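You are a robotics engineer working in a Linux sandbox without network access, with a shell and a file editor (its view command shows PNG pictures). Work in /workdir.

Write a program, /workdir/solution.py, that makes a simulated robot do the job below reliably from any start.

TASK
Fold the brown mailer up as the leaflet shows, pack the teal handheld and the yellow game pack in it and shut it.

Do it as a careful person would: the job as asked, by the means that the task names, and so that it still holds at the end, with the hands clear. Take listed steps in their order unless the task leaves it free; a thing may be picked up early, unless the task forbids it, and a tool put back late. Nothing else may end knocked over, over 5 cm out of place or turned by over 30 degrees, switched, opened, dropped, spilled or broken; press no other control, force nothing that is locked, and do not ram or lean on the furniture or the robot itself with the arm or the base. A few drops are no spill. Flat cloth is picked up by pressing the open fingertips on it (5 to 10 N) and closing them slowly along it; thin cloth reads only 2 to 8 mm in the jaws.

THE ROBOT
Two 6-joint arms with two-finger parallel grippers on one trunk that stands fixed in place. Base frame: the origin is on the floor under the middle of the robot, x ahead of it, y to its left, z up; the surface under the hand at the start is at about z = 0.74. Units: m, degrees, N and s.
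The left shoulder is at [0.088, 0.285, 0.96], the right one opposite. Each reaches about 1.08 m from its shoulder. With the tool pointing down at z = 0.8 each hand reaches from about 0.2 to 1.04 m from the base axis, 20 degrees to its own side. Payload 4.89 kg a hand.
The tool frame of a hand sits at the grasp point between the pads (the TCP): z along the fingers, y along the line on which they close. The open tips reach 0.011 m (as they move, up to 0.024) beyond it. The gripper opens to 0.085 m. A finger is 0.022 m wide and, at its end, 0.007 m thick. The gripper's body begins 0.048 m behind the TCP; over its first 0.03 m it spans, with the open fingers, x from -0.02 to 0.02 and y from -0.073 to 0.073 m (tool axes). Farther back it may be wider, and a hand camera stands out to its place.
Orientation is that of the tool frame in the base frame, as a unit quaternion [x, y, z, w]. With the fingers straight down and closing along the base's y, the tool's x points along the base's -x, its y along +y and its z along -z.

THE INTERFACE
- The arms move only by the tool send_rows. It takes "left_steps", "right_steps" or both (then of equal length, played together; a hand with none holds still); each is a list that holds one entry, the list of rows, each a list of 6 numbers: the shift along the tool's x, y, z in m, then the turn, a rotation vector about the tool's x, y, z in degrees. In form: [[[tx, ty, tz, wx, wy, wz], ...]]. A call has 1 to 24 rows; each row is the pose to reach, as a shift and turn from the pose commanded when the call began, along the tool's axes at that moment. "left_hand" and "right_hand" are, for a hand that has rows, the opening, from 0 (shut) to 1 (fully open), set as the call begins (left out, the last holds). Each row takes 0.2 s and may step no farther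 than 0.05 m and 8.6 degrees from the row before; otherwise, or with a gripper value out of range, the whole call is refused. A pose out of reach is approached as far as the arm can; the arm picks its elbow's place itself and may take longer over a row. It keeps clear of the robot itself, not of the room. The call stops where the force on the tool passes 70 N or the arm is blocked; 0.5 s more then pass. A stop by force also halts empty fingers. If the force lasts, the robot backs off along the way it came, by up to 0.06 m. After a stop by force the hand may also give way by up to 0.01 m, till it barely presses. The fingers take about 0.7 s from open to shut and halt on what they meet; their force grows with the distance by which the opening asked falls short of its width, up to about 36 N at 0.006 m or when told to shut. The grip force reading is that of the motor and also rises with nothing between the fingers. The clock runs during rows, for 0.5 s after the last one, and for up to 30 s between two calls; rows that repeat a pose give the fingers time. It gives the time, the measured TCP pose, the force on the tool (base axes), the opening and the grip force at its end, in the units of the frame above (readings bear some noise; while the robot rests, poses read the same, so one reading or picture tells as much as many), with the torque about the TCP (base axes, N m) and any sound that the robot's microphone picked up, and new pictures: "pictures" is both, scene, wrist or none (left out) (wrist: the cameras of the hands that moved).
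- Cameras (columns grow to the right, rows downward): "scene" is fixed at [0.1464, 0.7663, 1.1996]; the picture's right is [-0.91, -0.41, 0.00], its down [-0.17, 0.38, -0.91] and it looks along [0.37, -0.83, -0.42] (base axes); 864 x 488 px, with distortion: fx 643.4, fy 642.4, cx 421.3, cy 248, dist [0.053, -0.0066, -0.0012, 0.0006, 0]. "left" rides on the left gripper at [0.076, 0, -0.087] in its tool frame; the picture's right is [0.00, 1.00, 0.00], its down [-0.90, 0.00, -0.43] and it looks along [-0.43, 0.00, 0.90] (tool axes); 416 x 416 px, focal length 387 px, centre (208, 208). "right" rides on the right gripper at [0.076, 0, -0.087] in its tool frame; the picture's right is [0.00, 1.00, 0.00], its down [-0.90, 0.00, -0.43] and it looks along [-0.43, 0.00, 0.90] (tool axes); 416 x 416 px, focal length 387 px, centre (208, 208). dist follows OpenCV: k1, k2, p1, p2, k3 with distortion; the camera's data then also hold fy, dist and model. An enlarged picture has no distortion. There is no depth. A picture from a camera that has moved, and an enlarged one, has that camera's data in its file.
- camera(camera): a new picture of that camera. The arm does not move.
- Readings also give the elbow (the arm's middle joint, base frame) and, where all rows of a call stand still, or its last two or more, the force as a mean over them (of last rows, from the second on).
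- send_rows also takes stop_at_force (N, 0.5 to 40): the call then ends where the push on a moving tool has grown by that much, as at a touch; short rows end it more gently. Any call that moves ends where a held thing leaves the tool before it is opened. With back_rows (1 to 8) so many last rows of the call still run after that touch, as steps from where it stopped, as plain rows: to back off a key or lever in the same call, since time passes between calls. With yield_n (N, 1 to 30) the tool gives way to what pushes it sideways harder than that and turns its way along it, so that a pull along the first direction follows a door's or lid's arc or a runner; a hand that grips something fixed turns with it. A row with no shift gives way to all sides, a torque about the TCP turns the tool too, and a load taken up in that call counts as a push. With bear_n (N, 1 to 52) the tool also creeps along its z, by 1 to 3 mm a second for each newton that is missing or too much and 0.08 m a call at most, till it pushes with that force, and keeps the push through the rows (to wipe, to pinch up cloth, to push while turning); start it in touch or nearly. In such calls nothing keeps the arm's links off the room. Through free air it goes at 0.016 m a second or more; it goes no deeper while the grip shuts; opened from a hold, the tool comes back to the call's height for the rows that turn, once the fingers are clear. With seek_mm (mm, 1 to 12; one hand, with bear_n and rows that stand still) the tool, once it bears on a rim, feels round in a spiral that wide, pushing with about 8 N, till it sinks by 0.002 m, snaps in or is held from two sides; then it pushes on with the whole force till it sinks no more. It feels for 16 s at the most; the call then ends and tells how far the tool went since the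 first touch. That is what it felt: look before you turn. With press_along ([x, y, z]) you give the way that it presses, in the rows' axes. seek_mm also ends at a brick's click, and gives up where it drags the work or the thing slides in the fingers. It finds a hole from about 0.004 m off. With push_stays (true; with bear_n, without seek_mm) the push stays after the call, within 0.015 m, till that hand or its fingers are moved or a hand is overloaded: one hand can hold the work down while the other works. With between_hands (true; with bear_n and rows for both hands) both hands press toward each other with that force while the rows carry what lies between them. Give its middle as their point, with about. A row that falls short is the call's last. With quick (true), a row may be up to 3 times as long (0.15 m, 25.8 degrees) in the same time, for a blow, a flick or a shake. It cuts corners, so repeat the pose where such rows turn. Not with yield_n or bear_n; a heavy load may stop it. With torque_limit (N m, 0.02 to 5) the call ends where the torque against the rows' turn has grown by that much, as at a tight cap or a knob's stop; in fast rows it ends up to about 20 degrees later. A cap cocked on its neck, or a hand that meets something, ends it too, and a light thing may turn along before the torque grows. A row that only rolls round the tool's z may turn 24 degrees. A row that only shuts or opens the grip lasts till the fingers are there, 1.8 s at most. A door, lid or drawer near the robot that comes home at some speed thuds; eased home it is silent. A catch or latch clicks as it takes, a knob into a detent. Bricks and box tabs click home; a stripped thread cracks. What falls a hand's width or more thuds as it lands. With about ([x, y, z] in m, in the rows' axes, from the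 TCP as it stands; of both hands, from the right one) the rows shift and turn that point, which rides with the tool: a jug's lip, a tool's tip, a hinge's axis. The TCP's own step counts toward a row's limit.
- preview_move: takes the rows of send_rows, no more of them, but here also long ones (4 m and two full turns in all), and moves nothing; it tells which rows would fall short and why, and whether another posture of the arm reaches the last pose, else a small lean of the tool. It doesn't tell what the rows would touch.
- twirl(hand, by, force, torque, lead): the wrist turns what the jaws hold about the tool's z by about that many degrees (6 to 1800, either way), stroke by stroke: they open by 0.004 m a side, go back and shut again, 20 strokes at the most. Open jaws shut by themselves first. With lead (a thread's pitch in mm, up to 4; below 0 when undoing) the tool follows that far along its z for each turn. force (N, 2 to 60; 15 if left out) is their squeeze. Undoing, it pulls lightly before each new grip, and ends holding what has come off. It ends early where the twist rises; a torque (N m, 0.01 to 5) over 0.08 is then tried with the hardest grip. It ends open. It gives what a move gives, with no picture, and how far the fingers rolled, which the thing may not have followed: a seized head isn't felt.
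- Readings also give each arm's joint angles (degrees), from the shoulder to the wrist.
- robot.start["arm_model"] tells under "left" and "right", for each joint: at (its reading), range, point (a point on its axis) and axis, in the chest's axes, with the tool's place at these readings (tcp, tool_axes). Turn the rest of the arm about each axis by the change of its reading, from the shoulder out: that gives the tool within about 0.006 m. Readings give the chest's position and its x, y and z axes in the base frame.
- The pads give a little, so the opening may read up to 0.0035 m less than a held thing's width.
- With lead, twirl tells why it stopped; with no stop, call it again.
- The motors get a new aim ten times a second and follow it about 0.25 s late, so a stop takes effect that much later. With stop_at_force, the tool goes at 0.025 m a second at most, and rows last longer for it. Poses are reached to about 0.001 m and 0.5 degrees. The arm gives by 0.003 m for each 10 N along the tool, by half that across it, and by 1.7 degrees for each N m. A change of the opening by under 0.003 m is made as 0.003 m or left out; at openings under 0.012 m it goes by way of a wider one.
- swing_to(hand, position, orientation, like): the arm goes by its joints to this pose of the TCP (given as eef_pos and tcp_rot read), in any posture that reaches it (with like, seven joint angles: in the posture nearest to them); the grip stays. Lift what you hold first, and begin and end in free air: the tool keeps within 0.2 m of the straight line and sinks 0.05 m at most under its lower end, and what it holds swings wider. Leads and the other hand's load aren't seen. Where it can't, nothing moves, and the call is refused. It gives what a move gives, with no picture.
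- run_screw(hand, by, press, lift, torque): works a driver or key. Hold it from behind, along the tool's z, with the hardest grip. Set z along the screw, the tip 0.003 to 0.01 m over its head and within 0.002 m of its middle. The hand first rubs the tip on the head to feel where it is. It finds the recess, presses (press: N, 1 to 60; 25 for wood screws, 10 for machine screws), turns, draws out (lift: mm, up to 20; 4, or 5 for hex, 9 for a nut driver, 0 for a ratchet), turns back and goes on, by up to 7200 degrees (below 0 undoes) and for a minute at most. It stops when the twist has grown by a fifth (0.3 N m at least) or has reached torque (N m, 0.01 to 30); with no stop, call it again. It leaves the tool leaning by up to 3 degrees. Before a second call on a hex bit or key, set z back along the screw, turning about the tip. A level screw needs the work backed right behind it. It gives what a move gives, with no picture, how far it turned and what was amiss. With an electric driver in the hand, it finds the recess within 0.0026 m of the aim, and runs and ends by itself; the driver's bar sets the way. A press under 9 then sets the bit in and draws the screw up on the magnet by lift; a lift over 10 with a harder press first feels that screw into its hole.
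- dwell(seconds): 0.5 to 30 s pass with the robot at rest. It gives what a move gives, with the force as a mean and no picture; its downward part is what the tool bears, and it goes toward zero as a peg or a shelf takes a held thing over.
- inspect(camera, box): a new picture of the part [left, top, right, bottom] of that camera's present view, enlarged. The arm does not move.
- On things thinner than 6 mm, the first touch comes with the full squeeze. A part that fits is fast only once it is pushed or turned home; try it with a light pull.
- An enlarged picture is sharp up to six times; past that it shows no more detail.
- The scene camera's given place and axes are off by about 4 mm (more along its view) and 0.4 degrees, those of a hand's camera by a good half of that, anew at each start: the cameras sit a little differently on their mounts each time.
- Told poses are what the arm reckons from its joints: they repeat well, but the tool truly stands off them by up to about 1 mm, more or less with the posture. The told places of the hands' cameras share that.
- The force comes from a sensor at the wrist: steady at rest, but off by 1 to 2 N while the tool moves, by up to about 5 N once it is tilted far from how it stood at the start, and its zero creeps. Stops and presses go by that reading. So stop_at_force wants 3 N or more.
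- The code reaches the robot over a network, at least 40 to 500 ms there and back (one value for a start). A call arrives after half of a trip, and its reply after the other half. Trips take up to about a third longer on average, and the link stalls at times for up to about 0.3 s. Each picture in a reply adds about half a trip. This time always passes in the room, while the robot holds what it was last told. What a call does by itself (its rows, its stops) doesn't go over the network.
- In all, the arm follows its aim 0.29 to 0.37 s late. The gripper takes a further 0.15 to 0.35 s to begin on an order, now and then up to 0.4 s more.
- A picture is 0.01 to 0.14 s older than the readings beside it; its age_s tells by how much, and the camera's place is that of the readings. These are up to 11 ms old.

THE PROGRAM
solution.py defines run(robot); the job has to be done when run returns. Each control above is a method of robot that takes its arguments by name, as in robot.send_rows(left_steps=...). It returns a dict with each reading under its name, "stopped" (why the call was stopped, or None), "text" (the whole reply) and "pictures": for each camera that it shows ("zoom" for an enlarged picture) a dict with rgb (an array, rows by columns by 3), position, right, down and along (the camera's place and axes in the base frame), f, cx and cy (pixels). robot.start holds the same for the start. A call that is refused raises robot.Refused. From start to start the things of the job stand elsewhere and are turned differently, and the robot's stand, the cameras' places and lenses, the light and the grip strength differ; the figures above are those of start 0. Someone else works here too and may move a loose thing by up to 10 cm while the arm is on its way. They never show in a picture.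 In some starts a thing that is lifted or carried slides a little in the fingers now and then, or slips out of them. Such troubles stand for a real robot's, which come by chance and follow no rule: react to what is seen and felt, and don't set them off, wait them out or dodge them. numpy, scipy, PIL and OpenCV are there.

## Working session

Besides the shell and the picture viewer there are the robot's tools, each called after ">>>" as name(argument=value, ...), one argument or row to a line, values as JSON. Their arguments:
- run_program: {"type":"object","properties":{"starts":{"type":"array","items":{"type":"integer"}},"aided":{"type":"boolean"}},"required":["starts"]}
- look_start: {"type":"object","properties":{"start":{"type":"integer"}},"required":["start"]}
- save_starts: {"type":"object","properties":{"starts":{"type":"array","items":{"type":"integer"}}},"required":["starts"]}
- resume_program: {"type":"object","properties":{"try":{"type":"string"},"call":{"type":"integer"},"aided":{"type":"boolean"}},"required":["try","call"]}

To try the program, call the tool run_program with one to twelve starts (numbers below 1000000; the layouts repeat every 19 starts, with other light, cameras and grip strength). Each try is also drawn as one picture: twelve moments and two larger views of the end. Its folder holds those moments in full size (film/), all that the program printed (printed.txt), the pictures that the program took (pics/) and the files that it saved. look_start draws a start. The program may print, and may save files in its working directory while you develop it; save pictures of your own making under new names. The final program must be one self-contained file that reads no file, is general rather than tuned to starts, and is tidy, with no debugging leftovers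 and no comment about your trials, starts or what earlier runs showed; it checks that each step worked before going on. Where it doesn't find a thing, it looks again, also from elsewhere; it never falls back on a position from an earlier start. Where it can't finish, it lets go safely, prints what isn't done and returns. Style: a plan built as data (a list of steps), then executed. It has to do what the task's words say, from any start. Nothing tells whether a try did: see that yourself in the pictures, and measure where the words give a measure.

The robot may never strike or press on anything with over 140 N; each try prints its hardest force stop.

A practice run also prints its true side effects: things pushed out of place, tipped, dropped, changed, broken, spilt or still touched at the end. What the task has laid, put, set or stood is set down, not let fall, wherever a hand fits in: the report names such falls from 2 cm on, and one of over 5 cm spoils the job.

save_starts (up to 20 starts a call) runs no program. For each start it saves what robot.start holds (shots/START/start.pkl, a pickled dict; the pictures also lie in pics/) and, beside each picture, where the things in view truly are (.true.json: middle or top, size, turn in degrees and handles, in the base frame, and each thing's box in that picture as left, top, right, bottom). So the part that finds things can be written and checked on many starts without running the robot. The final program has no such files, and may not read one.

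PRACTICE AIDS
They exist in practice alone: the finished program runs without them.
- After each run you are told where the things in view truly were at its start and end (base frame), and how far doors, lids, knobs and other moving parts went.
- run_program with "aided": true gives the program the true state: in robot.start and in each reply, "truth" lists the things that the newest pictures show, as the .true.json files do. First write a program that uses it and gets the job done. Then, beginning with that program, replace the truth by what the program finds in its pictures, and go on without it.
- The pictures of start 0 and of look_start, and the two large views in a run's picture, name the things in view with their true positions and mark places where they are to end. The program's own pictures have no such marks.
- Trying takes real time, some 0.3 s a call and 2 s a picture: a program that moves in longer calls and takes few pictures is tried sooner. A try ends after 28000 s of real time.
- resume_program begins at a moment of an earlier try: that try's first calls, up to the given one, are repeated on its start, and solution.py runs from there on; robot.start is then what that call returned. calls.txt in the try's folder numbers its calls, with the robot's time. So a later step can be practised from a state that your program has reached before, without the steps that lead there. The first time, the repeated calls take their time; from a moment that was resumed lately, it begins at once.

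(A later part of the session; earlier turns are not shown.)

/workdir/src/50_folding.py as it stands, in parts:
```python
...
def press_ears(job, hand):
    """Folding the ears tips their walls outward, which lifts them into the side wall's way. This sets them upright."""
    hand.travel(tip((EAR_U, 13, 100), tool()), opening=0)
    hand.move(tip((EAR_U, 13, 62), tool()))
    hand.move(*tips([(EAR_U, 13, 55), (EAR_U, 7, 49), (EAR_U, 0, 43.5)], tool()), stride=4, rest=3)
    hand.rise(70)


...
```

```bash
cd /workdir; cat src/60_packing.py src/70_plan.py; cat dev/debug.py; cat dbg.sh loc.sh last.sh
```

```text
# ---------------------------------------------------------------------------------------------- packing

GRIP_HEIGHT = 6.5       # of the fingertips over an item's underside
CARRY_HEIGHT = RIDGE_TOP + 16 + GRIP_HEIGHT
GRIP_WIDTH = 52.0       # the handheld is taken across its width, the game pack along its length
HOVERS = [(0, 0, 125), (-55, 0, 125), (-25, 50, 150)]       # fingertips over an item; glare may hide it from one place


def seen_from(hand, state):
    """Where a thing lies in a hand's present frame."""
    return carry(np.linalg.inv(hand.site), on_table(state)[:3, 3])


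def hover_over(job, hand, item):
    """Brings the open hand over an item, following it until a last look finds it at rest. Gives the hand its frame."""
    u, v, _ = seen_from(hand, job.items[item])
    if v > WALL_V:
        hand.travel(tip((max(u, AROUND), v, 135), tool()), opening=OPEN)
    for hover in HOVERS[:1] + HOVERS * 2:
        state = job.items[item]
        roll = wrap(hand.side * (state["yaw"] + 90 * (item is GAME_PACK)) - 30, 180) + 30
        hand.site = on_table({**state, "yaw": hand.side * roll})
        hand.travel(tip(hover, tool(camera=-U)), opening=OPEN)
        seen = search_item(hand.view(), item)
        if seen:
            job.items[item], twist = seen, wrap(seen["yaw"] - state["yaw"], 180)
            if shift(seen, state) < 12 and abs(twist) < 12:
                hand.site = on_table({**seen, "yaw": hand.side * roll + twist})
                return
    del job.items[item]
    raise Trouble(f"the {item.name} is not where it was")


def pick_up(job, hand, item):
    hover_over(job, hand, item)
    rotation = tool(camera=-U)
    hand.move(*tips([(0, 0, 80), (0, 0, item.height + 16)], rotation, GRIP_WIDTH), opening=GRIP_WIDTH + 16)
    del job.items[item]
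    if hand.move(tip((0, 0, GRIP_HEIGHT), rotation, GRIP_WIDTH), stop_at_force=6):
        raise Trouble(f"a finger came down on something beside the {item.name}")
    hand.move(opening=0, rest=4)
    if abs(hand.gap() - GRIP_WIDTH) > 6:
        raise Trouble(f"the fingers missed the {item.name}")
    hand.loaded = True
    hand.rise(CARRY_HEIGHT - GRIP_HEIGHT, stride=20)


def set_down(hand, height):
    """Lowers what the hand holds until it touches, the fingertips to this height at the least, and lets go."""
    hand.rise(height - hand.fingertips()[2], stop_at_force=5)
    hand.loaded = False
    hand.move(opening=hand.gap() + 7, rest=3)
    hand.rise(CARRY_HEIGHT - hand.fingertips()[2], stride=20)


def pack(job, hand, item):
    """Lays the handheld in the middle of the floor, and the game pack before it or, failing room, on it."""
    if job.lies_inside(item):
        return
    if item is HANDHELD:
        spot, rotation = (0, 1), tool(camera=U)
    else:
        handheld = seen_from(hand, job.items[HANDHELD])
        spot, rotation = (15, -24) if handheld[1] > 24 else handheld[:2], tool()
    pick_up(job, hand, item)
    job.attend(hand)
    u, v, _ = hand.fingertips()
    way = [(max(u, AROUND), v), (AROUND, -65)] if v > -65 else []
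    hand.travel(*[tip((*point, CARRY_HEIGHT), rotation, GRIP_WIDTH) for point in way + [(spot[0], -65), spot]])
    if abs(hand.gap() - GRIP_WIDTH) > 6:
        raise Trouble(f"the {item.name} slipped out of the fingers")
    set_down(hand, CARD + GRIP_HEIGHT - 2)
    hand.move(tip((spot[0], -65, 150), rotation))
    if not job.look_inside(hand, item):
        raise Trouble(f"the {item.name} does not lie in the mailer")


def push_back(job, hand):
    """Slides the handheld to the back wall, which makes room for the game pack and for the flap."""
    handheld = job.place_of(HANDHELD)
    job.attend(hand)
    u, rotation = seen_from(hand, handheld)[0], tool(0, 8)
    hand.travel(tip((u, -42.5, 90), rotation), opening=0)
    hand.move(tip((u, -42.5, 32), rotation))
    if not hand.move(tip((u, -42.5, 11), rotation), stop_at_force=6):
        hand.move(tip((u, -6, 11), rotation), stop_at_force=6)
    hand.move(*tips([(u, -30, 30), (u, -50, 150)], rotation))
    if not job.look_inside(hand, HANDHELD):
        raise Trouble("the handheld does not lie in the mailer")


# ---------------------------------------------------------------------------------------------- the plan

TRIES = 4


@dataclass(frozen=True)
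class Step:
    """side picks the hand that works, hold tells what the other does meanwhile.

    outcome has the angles at which the creases should come to rest, least those that show that the step worked.
    """
    what: str
    action: Callable
    side: Callable
    hold: Optional[Hold] = None
    outcome: dict = field(default_factory=dict)
    least: dict = field(default_factory=dict)


def fixed(side):
    return lambda job: side


def by_lid(job):
    """The hand on the side to which the flat lid points."""
    return LEFT if wrap(job.mailer["yaw"] + 90) > 45 else RIGHT


def by_item(item):
    return lambda job: LEFT if job.place_of(item)["y"] > job.mailer["y"] else RIGHT


def make_plan():
    on_floor = Hold((0, -28, 9), (35, 0))
    askew = {"lean": (18, -3), "camera": (1, -0.47, 0)}
    clamp = Hold((92.45, -15, 10), (0, -15), force=45, opening=34)
    on_ridge = Hold((91.4, 5, RIDGE_TOP + 8), (45, 0), force=32, way=(-sin(10), 0, -cos(10)))
    right = fixed(RIGHT)
    plan = [
        Step("find the blank and the things to pack", survey, right),
        Step("lift the lid's edge", lift_lid, by_lid, on_floor, {"lid": 14}, {"lid": 7}),
        Step("raise the back wall", raise_back, by_lid, on_floor, {"back": 36, "lid": 14}, {"back": 25}),
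        Step("bring the mailer square before the robot", haul, by_lid, on_floor, {"back": 46}, {"back": 35}),
        Step("lift the front wall", lift_front, right, Hold((-22, 42, 9), (40, 0)), {"front": 21}, {"front": 14}),
        Step("fold the back wall up", fold_back, right, Hold((0, -42, 9), (35, -15)),
             {"back": 85, "lid": -24, "left back ear": -24, "right back ear": -24}, {"back": 70}),
        Step("fold the front wall up", fold_front, right, Hold((-15, 18, 9), (32, -8)),
             {"front": 87, "left front ear": -20, "right front ear": -20}, {"front": 62}),
    ]
    for side in (RIGHT, LEFT):
        name, hand = SIDE_NAME[side], fixed(side)
        wall = {f"{name} {part}": 90 for part in ("outer", "ridge", "inner")}
        plan += [Step(f"fold the {name} {end} ear in", partial(fold_ear, end=sign), hand, Hold((5, 0, 9), **askew),
                      {f"{name} {end} ear": 87}, {f"{name} {end} ear": 60}) for end, sign in (("back", 1), ("front", -1))]
        if side == RIGHT:       # once this side is locked, it holds both walls
            plan += [Step("set the walls upright", press_ears, hand, Hold((5, 0, 9), **askew), {"back": 84}, {"back": 78})]
        plan += [Step(f"lift the {name} side's edge", lift_side, hand, Hold((28, 0, 9), **askew),
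                      {f"{name} inner": 25}, {f"{name} inner": 14}),
                 Step(f"roll the {name} side wall in and lock it", roll_side, hand, Hold((28, 0, 9), **askew),
                      {**wall, "front": 89, "back": 89}, {f"{name} outer": 68})]
    plan += [Step(f"fold the lid's {SIDE_NAME[side]} wing in", fold_wing, fixed(side), clamp,
                  {f"{SIDE_NAME[side]} wing": 95}, {f"{SIDE_NAME[side]} wing": 80}) for side in (LEFT, RIGHT)]
    return plan + [
        Step("fold the lid's flap", fold_flap, right, clamp, {"flap": 67, "lid": -31}, {"flap": 50}),
        Step("pack the handheld", partial(pack, item=HANDHELD), by_item(HANDHELD), on_ridge),
        Step("slide the handheld to the back wall", push_back, right, on_ridge),
        Step("pack the game pack", partial(pack, item=GAME_PACK), by_item(GAME_PACK), on_ridge),
        Step("shut the lid", shut_lid, right, on_ridge, {"lid": 90, "flap": 90}, {"lid": 83}),
    ]


def attempt(job, step, again):
    hand = job.hands[step.side(job)]
    if again and step.outcome:
        halfway = {crease: (job.mailer[crease] + angle) / 2 for crease, angle in step.outcome.items()}
        job.look(hand, [{}, halfway, step.outcome], step.least)
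    if step.hold:
        take_hold(job, job.other(hand), step.hold)
    job.attend(hand)
    step.action(job, hand)
    if step.outcome:
        job.look(hand, [step.outcome, {}], step.least)
    for crease, least in step.least.items():
        if job.mailer[crease] < least:
            raise Trouble(f"the crease '{crease}' rests at only {job.mailer[crease]:.0f} degrees")


def back_off(job):
    """Sets down what is carried, lets go of the mailer and takes both hands clear."""
    holder = job.held and job.held[0]
    for hand in sorted(job.hands.values(), key=lambda hand: hand is holder):
        try:
            if hand is holder:
                release(job)
                continue
            job.attend(hand)
            if hand.loaded and hand.gap() > 10:
                set_down(hand, GRIP_HEIGHT - 2)
            hand.loaded = False
            if hand.fingertips()[2] < 200:
                hand.move(opening=min(hand.gap() + 20, OPEN), rest=2)
                hand.withdraw(70, stride=20)
            job.stand(hand, MAILER_VIEWS[0])
        except Trouble as trouble:
            print(f"The {hand.name} hand could not get clear: {trouble}")


def run(robot):
    job, plan = Job(robot), make_plan()
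    for number, step in enumerate(plan):
        for count in range(TRIES):
            try:
                attempt(job, step, again=count > 0)
                break
            except Trouble as trouble:
                print(f"Trying to {step.what}: {trouble}")
                back_off(job)
        else:
            print("Not done:", "; ".join(step.what for step in plan[number:]))
            return
    back_off(job)
    print("The mailer is folded, packed and shut.")


# ================= DEBUG =================
import pickle, time, os
np.set_printoptions(precision=1, suppress=True, linewidth=200)
TRUTH, SEEN, SHOTS, LOG, CALLS = {}, {}, [], [], [0]
def note_truth(reply):
    t = reply.get("truth")
    if t:
        if isinstance(t, dict): t = t.get("things", t)
        SEEN.clear()
        for x in t: TRUTH[x["name"]] = SEEN[x["name"]] = x
def log(*a): LOG.append(" ".join(map(str, a)))
_call = Rig.call
def call(self, control, **k):
    r = _call(self, control, **k); note_truth(r); CALLS[0] += 1
    notes = [l[:170] for l in r["text"].split("\n") if l.startswith("heard") or "out of reach" in l] + ([r["stopped"][:150]] if r["stopped"] else [])
    if control != "camera":
        h = "left" if "left_steps" in k else "right"; H = self.hands[LEFT if h == "left" else RIGHT]
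        log("  #%d" % CALLS[0], "%.0fs" % r["t"], h[0], len(k.get(h + "_steps", [[]])[0]), "tip", np.round(H.fingertips()) if abs(H.fingertips()[2]) > 300 else H.fingertips(), "F", H.site[:3, :3].T @ H.reading("ft_force"), "g%.1f" % H.gap(), "other %.0f" % self.hands[-H.side].support(), *notes)
    if PEEK and control in ("send_rows", "dwell"):
        note_truth(_call(self, "camera", camera="scene")); CALLS[0] += 1; m = TRUTH["brown mailer"]
        LOG[-1] += " | " + " ".join("%s=%.0f" % ("".join(w[0] for w in n.split()), SEEN["brown mailer " + LONG[n]]["now"]) for n in PEEK if "brown mailer " + LONG[n] in SEEN) + " %s %s" % (m["centre"], m["yaw"])
    return r
PEEK = []
Rig.call = call
_init = View.__init__
def init(self, picture, mount, occluders):
    _init(self, picture, mount, occluders); self.number = len(SHOTS)
    SHOTS.append(dict(picture=picture, call=CALLS[0], mount=mount.copy(), occluders=occluders, truth={k: {a: b for a, b in v.items() if a in ("centre", "yaw", "now", "tilt")} for k, v in TRUTH.items()}))
View.__init__ = init
LONG = {"front": "front wall", "back": "back wall", "lid": "lid", "flap": "tuck flap"}
for _n in ("left", "right"):
    LONG.update({f"{_n} {a}": f"{_n} {b}" for a, b in (("front ear", "front ear"), ("back ear", "back ear"), ("wing", "lid wing"), ("outer", "outer wall"), ("ridge", "wall top"), ("inner", "inner wall"))})
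def err(st, name, per=360):
    t = TRUTH.get(name)
    return "?" if not t or not st else "(%.1f %.1f %.1f)" % (st["x"] - t["centre"][0] * 1e3, st["y"] - t["centre"][1] * 1e3, wrap(st["yaw"] - t["yaw"], per))
def folds(job, names):
    return " ".join("%s=%.0f/%s" % ("".join(w[0] for w in n.split()) if " " in n else n, job.mailer[n], "%.0f" % TRUTH["brown mailer " + LONG[n]]["now"] if "brown mailer " + LONG[n] in TRUTH else "?") for n in names)
_look = Job.look
def look(self, hand, outcomes=({},), doubted=()):
    before = dict(self.mailer); n = len(SHOTS); r = _look(self, hand, outcomes, doubted); outcome = {k: v for o in outcomes for k, v in o.items()}
    SHOTS[-1].update(before=before, outcomes=outcomes, doubted=list(doubted), state=dict(self.mailer), free=self.loose_creases())
    log("  look %d" % (len(SHOTS) - 1), hand.name[0], "x%d" % (len(SHOTS) - n), "moved %.1f" % r, "err", err(self.mailer, "brown mailer"), folds(self, dict.fromkeys(self.loose_creases() + ['front'] + list(outcome or {})))); return r
Job.look = look
_attempt = attempt
def attempt(job, step, again):
    log("==", step.what); c = CALLS[0]; ok = "FAILED"
    try: _attempt(job, step, again); ok = ""
    finally:
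        extra = " ".join("%s%s" % (i.name[0], err(job.items.get(i), i.colour + " " + i.name, 180)) for i in ITEMS) if not step.outcome else ""
        print("#%d %.0fs" % (CALLS[0], job.rig.readings["t"]), step.what[:28], ok, "@%.0f,%.0f,%.0f" % tuple(job.mailer[k] for k in PLACE), err(job.mailer, "brown mailer"), folds(job, [k for k in step.outcome if k in step.least or "ear" not in k]), extra) if LOCAL or ok or VERBOSE else None
        log("==>", ok, "@%.0f,%.0f,%.0f" % tuple(job.mailer[k] for k in PLACE), extra)
        if LOCAL: job.rig.robot.report()
        STATES[step.what] = dict(call=CALLS[0], mailer=dict(job.mailer), items={i.name: dict(s) for i, s in job.items.items()}, obstacles=job.obstacles, mounts={s: h.mount.copy() for s, h in job.hands.items()}, held=job.held and (job.held[0].side, vars(job.held[1])), sites={s: h.site for s, h in job.hands.items()}, aims={s: h.aim for s, h in job.hands.items()}, clicks={s: h.clicks for s, h in job.hands.items()})
        if LOCAL and not ok and os.environ.get("SAVE"): job.rig.robot.saved = STATES[step.what]; job.rig.robot.save("s%d" % [s.what for s in _plan()].index(step.what))
STATES = {}; VERBOSE = True; FIRST, LAST, RESUME = 0, 99, None
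_plan = make_plan
make_plan = lambda: _plan()[FIRST:LAST]
_job = Job.__init__
def job_init(self, robot):
    _job(self, robot)
    if RESUME:
        self.mailer, self.obstacles = RESUME["mailer"], np.array(RESUME["obstacles"]).reshape(-1, 2); self.items = {i: RESUME["items"][i.name] for i in ITEMS}
        for s, h in self.hands.items(): h.mount[:] = RESUME["mounts"][s]; h.site = np.array(RESUME["sites"][s]); h.aim = np.array(RESUME["aims"][s]); h.clicks = RESUME.get("clicks", {}).get(s, 0)
        self.held = RESUME["held"] and (self.hands[RESUME["held"][0]], Hold(**RESUME["held"][1]))
Job.__init__ = job_init
_run = run
def run(robot):
    global LOCAL, RESUME, FIRST
    LOCAL = "pairs" in vars(robot); note_truth(robot.start)
    if LOCAL and "saved" in vars(robot): RESUME = robot.saved; FIRST = int(os.environ["FROM"]) + 1
    try: _run(robot)
    finally:
        for s in SHOTS:
            s["picture"] = dict(s["picture"]); s["picture"]["rgb"] = cv2.imencode(".png", np.ascontiguousarray(s["picture"]["rgb"]))[1].tobytes()
        d = os.environ.get("OUT", ".")
        pickle.dump(SHOTS, open(d + "/shots.pkl", "wb")); pickle.dump(STATES, open(d + "/states.pkl", "wb")); open(d + "/log.txt", "w").write("\n".join(LOG) + "\n")
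#!/bin/bash
# dbg.sh ["extra python"] [run dir, step number to resume after]: debug build as solution.py
cd /workdir; (cat src/*.py dev/debug.py; echo "$1") > solution.py
if [ -n "$2" ]; then python3 - "$2" "$3" <<'P' >> solution.py
import sys,pickle,numpy as np
ns={}; exec(''.join(open(f).read() for f in sorted(__import__('glob').glob('/workdir/src/*.py'))),ns)
k=int(sys.argv[2]); S=pickle.load(open(f'/workdir/runs/{sys.argv[1]}/states.pkl','rb'))[ns['make_plan']()[k].what]
def plain(x): return {a:plain(b) for a,b in x.items()} if isinstance(x,dict) else tuple(plain(b) for b in x) if isinstance(x,(tuple,list,np.ndarray)) else x.item() if isinstance(x,np.generic) else x
print('RESUME =',plain(S)); print('FIRST =',k+1,'; CALLS[0] =',S['call']); print('resume at call',S['call'],file=sys.stderr)
P
fi; python3 -m py_compile solution.py
#!/bin/bash
# loc.sh START|sN ["extra python"] : local stand-in run of the debug build
cd /workdir; export OUT=tmp/L$1; mkdir -p $OUT; export FROM=${1#s}; export OMP_NUM_THREADS=1 OPENBLAS_NUM_THREADS=1
(cat src/*.py dev/debug.py; echo "$2") > $OUT/prog.py; python3 dev/sim.py $1 $OUT/prog.py $3 2>&1 | cut -c1-230
#!/bin/bash
cd /workdir; d=$(ls -d runs/* | sort -V | tail -1); echo $d; cat $d/printed.txt | cut -c1-${1:-220}; cp $d/film.png tmp/film.png
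```

```bash
cd /workdir
./dbg.sh "VERBOSE=False; TRIES=3"; (for s in 0 1 5 6 7 8 9 10; do ./loc.sh $s > tmp/loc$s.txt; done) > /dev/null 2>&1 &
```

```text
(no output)
```

>>> run_program(
  starts=[0,2,17],
  aided=true,
)

```text
start 0: the program ran to its end; ended at 661 s after 335 calls; force stops 0; side effects: none; picture: runs/052_start0/film.png
truly, at the start (base frame, m): brown mailer middle [0.431, 0.077, 0.741], turned -95.0 degrees; teal handheld middle [0.582, -0.201, 0.749], turned -124.0 degrees; brown mailer inside top [0.435, 0.076, 0.743], turned -95.0 degrees; yellow game pack middle [0.631, 0.272, 0.748], turned 87.0 degrees; brown mailer right back ear middle [0.505, -0.048, 0.741], turned to 0.0 degrees (shut 90.0, open 0.0); brown mailer right lid wing middle [0.592, -0.045, 0.741], turned to 0.0 degrees (shut 90.0, open 0.0); brown mailer right inner wall middle [0.414, -0.113, 0.741], turned to 0.0 degrees (shut 90.0, open 0.0); brown mailer right wall top middle [0.417, -0.081, 0.741], turned to 0.0 degrees (shut 90.0, open 0.0); brown mailer right outer wall middle [0.42, -0.048, 0.741], turned to -0.0 degrees (shut 90.0, open 0.0); brown mailer lid middle [0.601, 0.061, 0.741], turned to -0.0 degrees (shut 90.0, open 0.0); brown mailer back wall middle [0.517, 0.069, 0.741], turned to -0.0 degrees (shut 90.0, open 0.0); brown mailer left inner wall middle [0.448, 0.267, 0.741], turned to 0.0 degrees (shut 90.0, open 0.0); brown mailer tuck flap middle [0.681, 0.054, 0.741], turned to -0.0 degrees (shut 90.0, open 0.0); brown mailer right front ear middle [0.336, -0.032, 0.741], turned to -0.0 degrees (shut 90.0, open 0.0); brown mailer left wall top middle [0.445, 0.235, 0.741], turned to 0.0 degrees (shut 90.0, open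 0.0); brown mailer left back ear middle [0.526, 0.186, 0.741], turned to 0.0 degrees (shut 90.0, open 0.0)
truly, at the end (base frame, m): brown mailer middle [0.455, 0.041, 0.741], turned -92.0 degrees; teal handheld middle [0.483, 0.041, 0.752], turned -92.0 degrees; brown mailer inside top [0.459, 0.041, 0.743], turned -92.0 degrees; yellow game pack middle [0.431, 0.056, 0.751], turned 88.0 degrees; brown mailer right wall top middle [0.452, -0.051, 0.8], turned to 92.1 degrees (shut 90.0, open 0.0); brown mailer left wall top middle [0.458, 0.134, 0.8], turned to 92.9 degrees (shut 90.0, open 0.0); brown mailer right front ear middle [0.42, -0.05, 0.77], turned to 89.5 degrees (shut 90.0, open 0.0); brown mailer left front ear middle [0.426, 0.135, 0.77], turned to 89.5 degrees (shut 90.0, open 0.0); brown mailer right lid wing middle [0.452, -0.041, 0.777], turned to 96.2 degrees (shut 90.0, open 0.0); brown mailer left lid wing middle [0.458, 0.124, 0.777], turned to 95.2 degrees (shut 90.0, open 0.0); brown mailer lid middle [0.455, 0.041, 0.798], turned to 91.3 degrees (shut 90.0, open 0.0); brown mailer right outer wall middle [0.451, -0.055, 0.771], turned to 89.5 degrees (shut 90.0, open 0.0); brown mailer right inner wall middle [0.452, -0.048, 0.771], turned to 87.2 degrees (shut 90.0, open 0.0); brown mailer left outer wall middle [0.458, 0.137, 0.771], turned to 89.5 degrees (shut 90.0, open 0.0); brown mailer left inner wall middle [0.458, 0.13, 0.771], turned to 86.4 degrees (shut 90.0, open 0.0); brown mailer front wall middle [0.398, 0.043, 0.771], turned to 89.3 degrees (shut 90.0, open 0.0)
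truly, parts that move: brown mailer right back ear turns from 90 (shut) to 0 (open) degrees: 0 at the start, -43.2 to 150.8 on the way, 89.5 at the end; brown mailer right lid wing turns from 90 (shut) to 0 (open) degrees: 0 at the start, 0 to 167.2 on the way, 96.2 at the end; brown mailer right inner wall turns from 90 (shut) to 0 (open) degrees: 0 at the start, 0 to 131.2 on the way, 87.2 at the end; brown mailer right wall top turns from 90 (shut) to 0 (open) degrees: 0 at the start, -0.4 to 94.4 on the way, 92.1 at the end; brown mailer right outer wall turns from 90 (shut) to 0 (open) degrees: -0 at the start, -0.1 to 90.5 on the way, 89.5 at the end; brown mailer lid turns from 90 (shut) to 0 (open) degrees: -0 at the start, -55.9 to 91.3 on the way, 91.3 at the end; brown mailer back wall turns from 90 (shut) to 0 (open) degrees: -0 at the start, -0 to 150.7 on the way, 91.1 at the end; brown mailer left inner wall turns from 90 (shut) to 0 (open) degrees: 0 at the start, 0 to 139.5 on the way, 86.4 at the end
The mailer is folded, packed and shut.

start 2: the program ran to its end; ended at 109 s after 57 calls; force stops 0; side effects: none; picture: runs/052_start2/film.png
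truly, at the start (base frame, m): brown mailer middle [0.509, -0.121, 0.741], turned 131.0 degrees; teal handheld middle [0.65, -0.34, 0.749], turned 50.0 degrees; brown mailer inside top [0.506, -0.123, 0.743], turned 131.0 degrees; yellow game pack middle [0.494, 0.152, 0.748], turned -14.0 degrees; brown mailer left lid wing middle [0.449, -0.313, 0.741], turned to 0.0 degrees (shut 90.0, open 0.0); brown mailer left back ear middle [0.522, -0.265, 0.741], turned to 0.0 degrees (shut 90.0, open 0.0); brown mailer left inner wall middle [0.634, -0.265, 0.741], turned to 0.0 degrees (shut 90.0, open 0.0); brown mailer left wall top middle [0.613, -0.24, 0.741], turned to 0.0 degrees (shut 90.0, open 0.0); brown mailer lid middle [0.38, -0.232, 0.741], turned to -0.0 degrees (shut 90.0, open 0.0); yellow cloth middle [0.64, -0.513, 0.756], its own corners [[0.615, -0.445, 0.741], [0.564, -0.528, 0.741], [0.694, -0.633, 0.741], [0.734, -0.455, 0.741]], 34% lying open; brown mailer left outer wall middle [0.591, -0.215, 0.741], turned to -0.0 degrees (shut 90.0, open 0.0); brown mailer tuck flap middle [0.319, -0.285, 0.741], turned to -0.0 degrees (shut 90.0, open 0.0); brown mailer back wall middle [0.444, -0.177, 0.741], turned to -0.0 degrees (shut 90.0, open 0.0); brown mailer right front ear middle [0.496, 0.024, 0.741], turned to -0.0 degrees (shut 90.0, open 0.0); brown mailer left front ear middle [0.65, -0.154, 0.741], turned to -0.0 degrees (shut 90.0, open 0.0); brown mailer front wall middle [0.573, -0.064, 0.741], turned to 0.0 degrees (shut 90.0, open 0.0)
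truly, at the end (base frame, m): brown mailer middle [0.509, -0.121, 0.742], turned 131.0 degrees; teal handheld middle [0.65, -0.34, 0.749], turned 50.0 degrees; brown mailer inside top [0.506, -0.123, 0.743], turned 131.0 degrees; yellow game pack middle [0.494, 0.152, 0.748], turned -14.0 degrees; brown mailer right wall top middle [0.405, -0.001, 0.742], turned to -0.0 degrees (shut 90.0, open 0.0); brown mailer right inner wall middle [0.384, 0.023, 0.742], turned to -0.0 degrees (shut 90.0, open 0.0); brown mailer right outer wall middle [0.427, -0.026, 0.742], turned to 0.0 degrees (shut 90.0, open 0.0); brown mailer right back ear middle [0.368, -0.088, 0.742], turned to 0.0 degrees (shut 90.0, open 0.0); brown mailer right front ear middle [0.496, 0.023, 0.742], turned to 0.0 degrees (shut 90.0, open 0.0); brown mailer lid middle [0.38, -0.233, 0.742], turned to -0.0 degrees (shut 90.0, open 0.0); brown mailer back wall middle [0.444, -0.177, 0.742], turned to 0.0 degrees (shut 90.0, open 0.0); brown mailer left lid wing middle [0.449, -0.313, 0.742], turned to -0.0 degrees (shut 90.0, open 0.0); brown mailer tuck flap middle [0.319, -0.285, 0.741], turned to 0.0 degrees (shut 90.0, open 0.0); brown mailer left back ear middle [0.522, -0.265, 0.742], turned to 0.0 degrees (shut 90.0, open 0.0); brown mailer right lid wing middle [0.31, -0.153, 0.742], turned to 0.0 degrees (shut 90.0, open 0.0); brown mailer front wall middle [0.574, -0.065, 0.742], turned to 0.1 degrees (shut 90.0, open 0.0)
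truly, parts that move: brown mailer left lid wing turns from 90 (shut) to 0 (open) degrees: 0 at the start, 0 to 0 on the way, -0 at the end; brown mailer left back ear turns from 90 (shut) to 0 (open) degrees: 0 at the start, 0 to 0 on the way, 0 at the end; brown mailer left inner wall turns from 90 (shut) to 0 (open) degrees: 0 at the start, 0 to 0 on the way, 0 at the end; brown mailer left wall top turns from 90 (shut) to 0 (open) degrees: 0 at the start, 0 to 0 on the way, -0 at the end; brown mailer lid turns from 90 (shut) to 0 (open) degrees: -0 at the start, -0 to -0 on the way, -0 at the end; brown mailer left outer wall turns from 90 (shut) to 0 (open) degrees: -0 at the start, -0 to -0 on the way, 0 at the end; brown mailer tuck flap turns from 90 (shut) to 0 (open) degrees: -0 at the start, -0 to -0 on the way, 0 at the end; brown mailer back wall turns from 90 (shut) to 0 (open) degrees: -0 at the start, -0 to -0 on the way, 0 at the end
#20 34s lift the lid's edge FAILED @507,-121,131 (-1.6 0.2 -0.3) lid=-0/-0 
Trying to lift the lid's edge: the right hand can't reach so far
#35 64s lift the lid's edge FAILED @507,-121,131 (-1.6 0.2 -0.3) lid=-1/-0 
Trying to lift the lid's edge: the right hand can't reach so far
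#50 94s lift the lid's edge FAILED @507,-121,131 (-1.5 0.0 -0.3) lid=-0/-0 
Trying to lift the lid's edge: the right hand can't reach so far
Not done: lift the lid's edge; raise the back wall; bring the mailer square before the robot; lift the front wall; fold the back wall up; fold the front wall up; fold the right back ear in; fold the right front ear in; set the walls upright; lift the right side's edge; roll the right side wall in and lock it; fold the left back ear in; fold the left front ear in; lift the left side's edge; roll the left side wall in and lock it; fold the lid's left wing in; fold the lid's right wing in; fold the lid's flap; pack the handheld; slide the handheld to the back wall; pack the game pack; shut the lid

start 17: the program ran to its end; ended at 270 s after 125 calls; force stops 0; side effects: none; picture: runs/052_start17/film.png
truly, at the start (base frame, m): brown mailer middle [0.313, -0.005, 0.741], turned -93.0 degrees; teal handheld middle [0.516, -0.277, 0.749], turned 110.0 degrees; brown mailer inside top [0.317, -0.005, 0.743], turned -93.0 degrees; yellow game pack middle [0.424, 0.194, 0.748], turned -64.0 degrees; brown mailer left lid wing middle [0.489, 0.092, 0.741], turned to 0.0 degrees (shut 90.0, open 0.0); mailer leaflet middle [0.715, -0.158, 0.873], turned -92.0 degrees; brown mailer tuck flap middle [0.563, -0.018, 0.741], turned to -0.0 degrees (shut 90.0, open 0.0); yellow cloth middle [0.54, -0.464, 0.756], its own corners [[0.515, -0.395, 0.741], [0.464, -0.478, 0.741], [0.594, -0.583, 0.741], [0.634, -0.405, 0.741]], 34% lying open; brown mailer left back ear middle [0.403, 0.108, 0.741], turned to 0.0 degrees (shut 90.0, open 0.0); brown mailer lid middle [0.483, -0.014, 0.741], turned to -0.0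 degrees (shut 90.0, open 0.0); brown mailer right lid wing middle [0.478, -0.12, 0.741], turned to 0.0 degrees (shut 90.0, open 0.0); brown mailer right back ear middle [0.391, -0.127, 0.741], turned to 0.0 degrees (shut 90.0, open 0.0); brown mailer back wall middle [0.399, -0.01, 0.741], turned to -0.0 degrees (shut 90.0, open 0.0); brown mailer right inner wall middle [0.303, -0.196, 0.741], turned to 0.0 degrees (shut 90.0, open 0.0); brown mailer left inner wall middle [0.323, 0.185, 0.741], turned to 0.0 degrees (shut 90.0, open 0.0); brown mailer left wall top middle [0.321, 0.153, 0.741], turned to 0.0 degrees (shut 90.0, open 0.0)
truly, at the end (base frame, m): brown mailer middle [0.352, -0.048, 0.741], turned -90.0 degrees; teal handheld middle [0.516, -0.277, 0.749], turned 110.0 degrees; brown mailer inside top [0.356, -0.048, 0.743], turned -90.0 degrees; yellow game pack middle [0.424, 0.194, 0.748], turned -64.0 degrees; brown mailer left lid wing middle [0.441, 0.057, 0.849], turned to -0.0 degrees (shut 90.0, open 0.0); brown mailer left front ear middle [0.285, 0.067, 0.77], turned to -26.9 degrees (shut 90.0, open 0.0); brown mailer right lid wing middle [0.44, -0.155, 0.849], turned to -0.0 degrees (shut 90.0, open 0.0); brown mailer tuck flap middle [0.476, -0.049, 0.92], turned to 10.0 degrees (shut 90.0, open 0.0); brown mailer right front ear middle [0.284, -0.162, 0.77], turned to -26.9 degrees (shut 90.0, open 0.0); brown mailer lid middle [0.44, -0.049, 0.848], turned to -24.9 degrees (shut 90.0, open 0.0); brown mailer front wall middle [0.296, -0.048, 0.771], turned to 91.1 degrees (shut 90.0, open 0.0); brown mailer left outer wall middle [0.353, 0.077, 0.742], turned to 0.1 degrees (shut 90.0, open 0.0); brown mailer left wall top middle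 [0.353, 0.11, 0.742], turned to -0.0 degrees (shut 90.0, open 0.0); brown mailer left back ear middle [0.423, 0.066, 0.769], turned to -27.3 degrees (shut 90.0, open 0.0); brown mailer left inner wall middle [0.353, 0.142, 0.742], turned to -0.0 degrees (shut 90.0, open 0.0); brown mailer right outer wall middle [0.351, -0.174, 0.742], turned to 0.1 degrees (shut 90.0, open 0.0)
truly, parts that move: brown mailer left lid wing turns from 90 (shut) to 0 (open) degrees: 0 at the start, 0 to 0 on the way, -0 at the end; brown mailer tuck flap turns from 90 (shut) to 0 (open) degrees: -0 at the start, -15.5 to 23.2 on the way, 10 at the end; brown mailer left back ear turns from 90 (shut) to 0 (open) degrees: 0 at the start, -55.2 to 0 on the way, -27.3 at the end; brown mailer lid turns from 90 (shut) to 0 (open) degrees: -0 at the start, -53 to 34.6 on the way, -24.9 at the end; brown mailer right lid wing turns from 90 (shut) to 0 (open) degrees: 0 at the start, 0 to 0 on the way, -0 at the end; brown mailer right back ear turns from 90 (shut) to 0 (open) degrees: 0 at the start, -55.2 to 0 on the way, -27.3 at the end; brown mailer back wall turns from 90 (shut) to 0 (open) degrees: -0 at the start, -0 to 153.9 on the way, 85.2 at the end; brown mailer right inner wall turns from 90 (shut) to 0 (open) degrees: 0 at the start, 0 to 0 on the way, -0 at the end
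#87 188s fold the front wall up FAILED @352,-48,-90 (1.2 -0.4 -0.3) front=24/88 
Trying to fold the front wall up: the right hand can't reach so far
#103 224s fold the front wall up FAILED @352,-49,-90 (1.5 -0.7 -0.3) front=85/90 
Trying to fold the front wall up: the right hand can't reach so far
#119 259s fold the front wall up FAILED @353,-49,-90 (1.0 -0.7 -0.4) front=84/91 
Trying to fold the front wall up: the right hand can't reach so far
Not done: fold the front wall up; fold the right back ear in; fold the right front ear in; set the walls upright; lift the right side's edge; roll the right side wall in and lock it; fold the left back ear in; fold the left front ear in; lift the left side's edge; roll the left side wall in and lock it; fold the lid's left wing in; fold the lid's right wing in; fold the lid's flap; pack the handheld; slide the handheld to the back wall; pack the game pack; shut the lid
```

View /workdir/runs/052_start0/film.png

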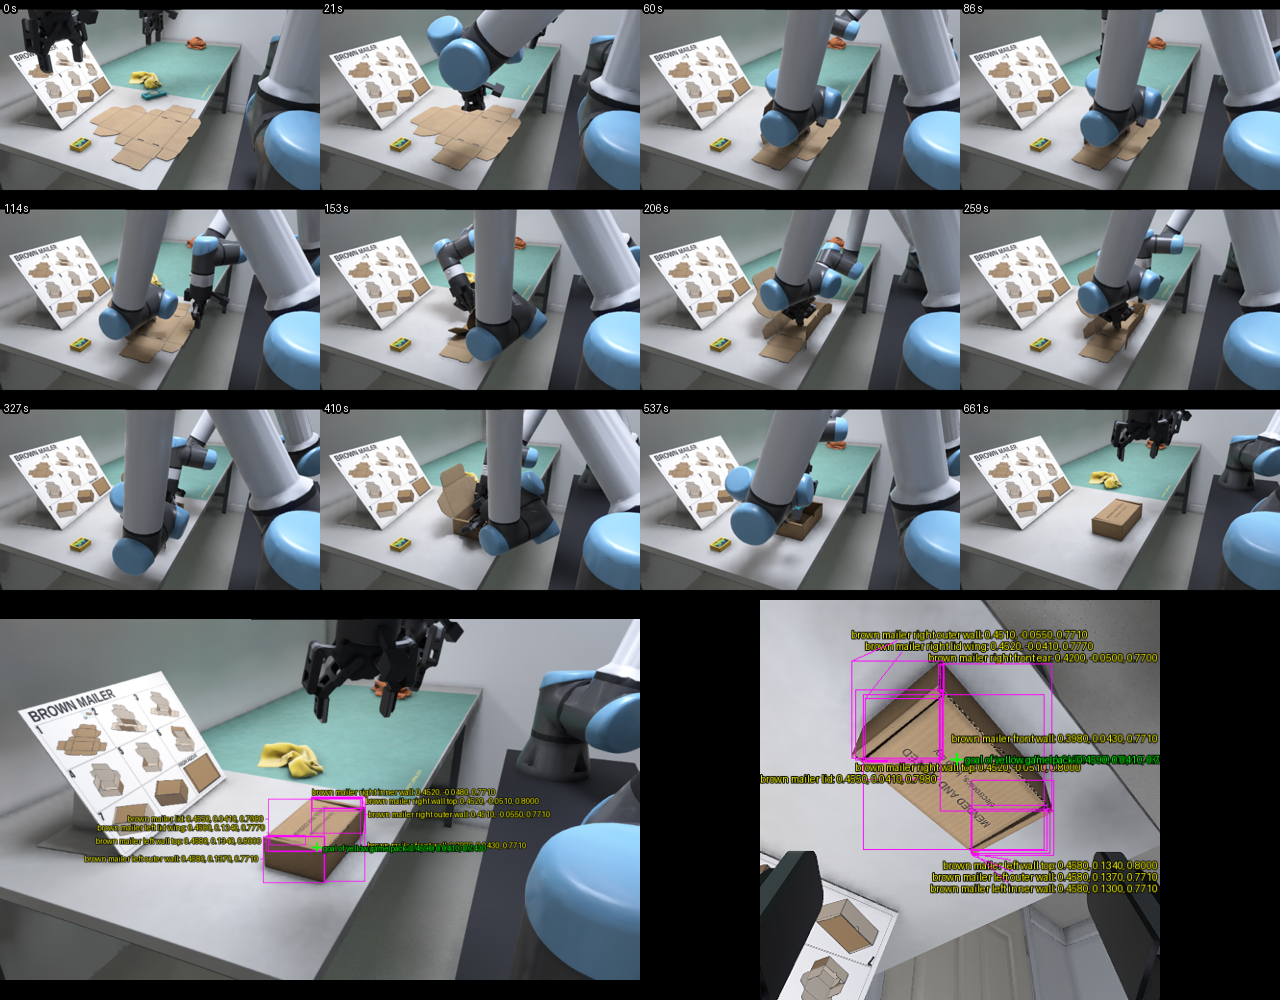

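```bash
cd /workdir; head -40 runs/052_start2/log.txt | cut -c1-330; grep -n "reach" runs/052_start17/log.txt | cut -c1-330; grep -n "reach" runs/052_start0/log.txt | cut -c1-300
```

```text
== find the blank and the things to pack
  #2 2s l 5 tip [ 525.   38. 1099.] F [ 0.2 -0.6  0. ] g85.1 other -0
  #4 6s l 15 tip [ 525.   23. 1052.] F [-0.2  0.2 -0.4] g85.1 other -0
  #6 9s l 9 tip [ 399.   -4. 1035.] F [-0.1  0.6  0. ] g85.1 other -1
  #8 11s r 5 tip [ 525. -282. 1099.] F [-1.2 -0.5 -0.8] g85.1 other 0
  #10 15s r 15 tip [ 526. -245. 1052.] F [-0.8  0.1  0.1] g85.1 other -0
  #12 18s r 9 tip [ 399. -238. 1035.] F [-0.3  0.  -0.7] g85.1 other -0
==>  @507,-121,131 h(-0.8 -1.2 -1.3) g(-0.1 -0.3 -0.9)
== lift the lid's edge
  #14 23s l 14 tip [ 75.6 -42.1 134.6] F [ 1.1 -0.6  0. ] g0.0 other -0
  look 7 r x1 moved 0.1 err (-1.9 0.2 -0.3) lid=-1/-0 flap=0/-0 back=-0/-0 front=0/0
  #16 26s l 8 tip [ -0.2 -27.9   9.4] F [ 1.5 -0.6  0.4] g0.0 other -1
  #17 28s l 6 tip [  0.  -28.    4.2] F [ 8.4  1.5 39.8] g0.0 other -1
  look 8 r x1 moved 0.3 err (-1.6 0.2 -0.3) lid=-0/-0 flap=0/-0 back=-0/-0 front=0/0
  #19 32s r 15 tip [ -0.6 290.1  90.4] F [-0.8 -0.3 -0.1] g0.0 other 40
  #20 34s r 4 tip [ -0.6 289.5  53.8] F [-0.7  0.5 -0.5] g0.0 other 40 right hand out of reach, approached as far as the arm can: row 2 (row 2: the arm would meet the robot's body; short by 0.017 m and 0.0 degrees)
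==> FAILED @507,-121,131 
  #21 35s r 3 tip [ -0.3 289.6  54. ] F [-0.8  0.2 -0.5] g20.0 other 40
  #22 38s r 4 tip [  0.9 288.4 123.2] F [-0.5 -0.  -0.2] g20.0 other 40
  #23 40s r 5 tip [199.8 288.2 122.6] F [-1.1 -0.1 -0.4] g20.0 other 40
  #24 44s r 15 tip [ 405. -237. 1035.] F [ 0.4 -0.3 -0.6] g85.1 other 40
  #25 44s l 1 tip [ -0.3 -28.1   4.2] F [ 3.4  0.5 14.3] g0.0 other -1
  #26 46s l 5 tip [ 76.1 -42.5 110.1] F [ 1.  -0.2 -0.3] g0.0 other -1
  #27 50s l 14 tip [ 404.   -4. 1012.] F [ 0.4  0.3 -0.7] g85.1 other -1
== lift the lid's edge
  look 9 r x1 moved 0.5 err (-2.0 0.1 -0.3) lid=-1/-0 flap=0/-0 back=-0/0 front=0/0
  #29 54s l 14 tip [ 75.1 -42.1 134.9] F [1.  0.1 0.4] g0.0 other -1
  look 10 r x1 moved 0.1 err (-1.9 0.1 -0.3) lid=-1/-0 flap=0/-0 back=-0/0 front=0/0
  #31 57s l 8 tip [ -0.3 -28.2   9.1] F [ 1.2 -0.4  0.2] g0.0 other -1
  #32 59s l 6 tip [ -0.3 -28.3   4.3] F [ 7.6  0.8 39.5] g0.0 other -1
  look 11 r x1 moved 0.4 err (-1.6 0.2 -0.3) lid=-1/-0 flap=0/-0 back=-0/0 front=0/0
  #34 63s r 15 tip [  0.  288.5  90.1] F [-0.6  0.   0.1] g0.0 other 39
  #35 64s r 4 tip [ -0.6 288.7  53.1] F [-0.7  0.7 -0.5] g0.0 other 40 right hand out of reach, approached as far as the arm can: row 2 (row 2: the arm would meet the robot's body; short by 0.017 m and 0.0 degrees)
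==> FAILED @507,-121,131 
  #36 66s r 3 tip [ -0.2 288.8  53.3] F [-0.7  0.6 -0.5] g20.0 other 40
  #37 67s r 4 tip [ -0.6 288.9 123.3] F [-0.6  0.2 -1.2] g20.0 other 39
  #38 69s r 6 tip [200.1 288.8 123.6] F [-0.6 -0.2 -0.2] g20.0 other 40
  #39 73s r 15 tip [ 404. -236. 1036.] F [ 0.  -0.3 -0.5] g84.8 other 39
  #40 74s l 1 tip [ -0.7 -28.3   4.3] F [ 3.5  0.1 14.1] g0.0 other -0
  #41 76s l 5 tip [ 75.7 -42.9 109.7] F [ 0.5 -0.5 -0.7] g0.0 other -0
93:  #87 188s r 11 tip [  69.9 -115.3  119.3] F [ 0.2 -0.6 -1.1] g0.0 other 40 right hand out of reach, approached as far as the arm can: row 10 (row 10: the arm would meet the robot's body; short by 0.033 m and 0.0 degrees)
111:  #103 224s r 11 tip [  71.6 -115.6  120.5] F [ 0.1 -0.3 -1. ] g0.0 other 40 right hand out of reach, approached as far as the arm can: row 10 (row 10: the arm would meet the robot's body; short by 0.03 m and 0.0 degrees)
129:  #119 259s r 11 tip [  75.3 -116.   124. ] F [ 0.  -0.1 -0.8] g0.0 other 41 right hand out of reach, approached as far as the arm can: row 10 (row 10: the arm would meet the robot's body; short by 0.025 m and 0.0 degrees)
```

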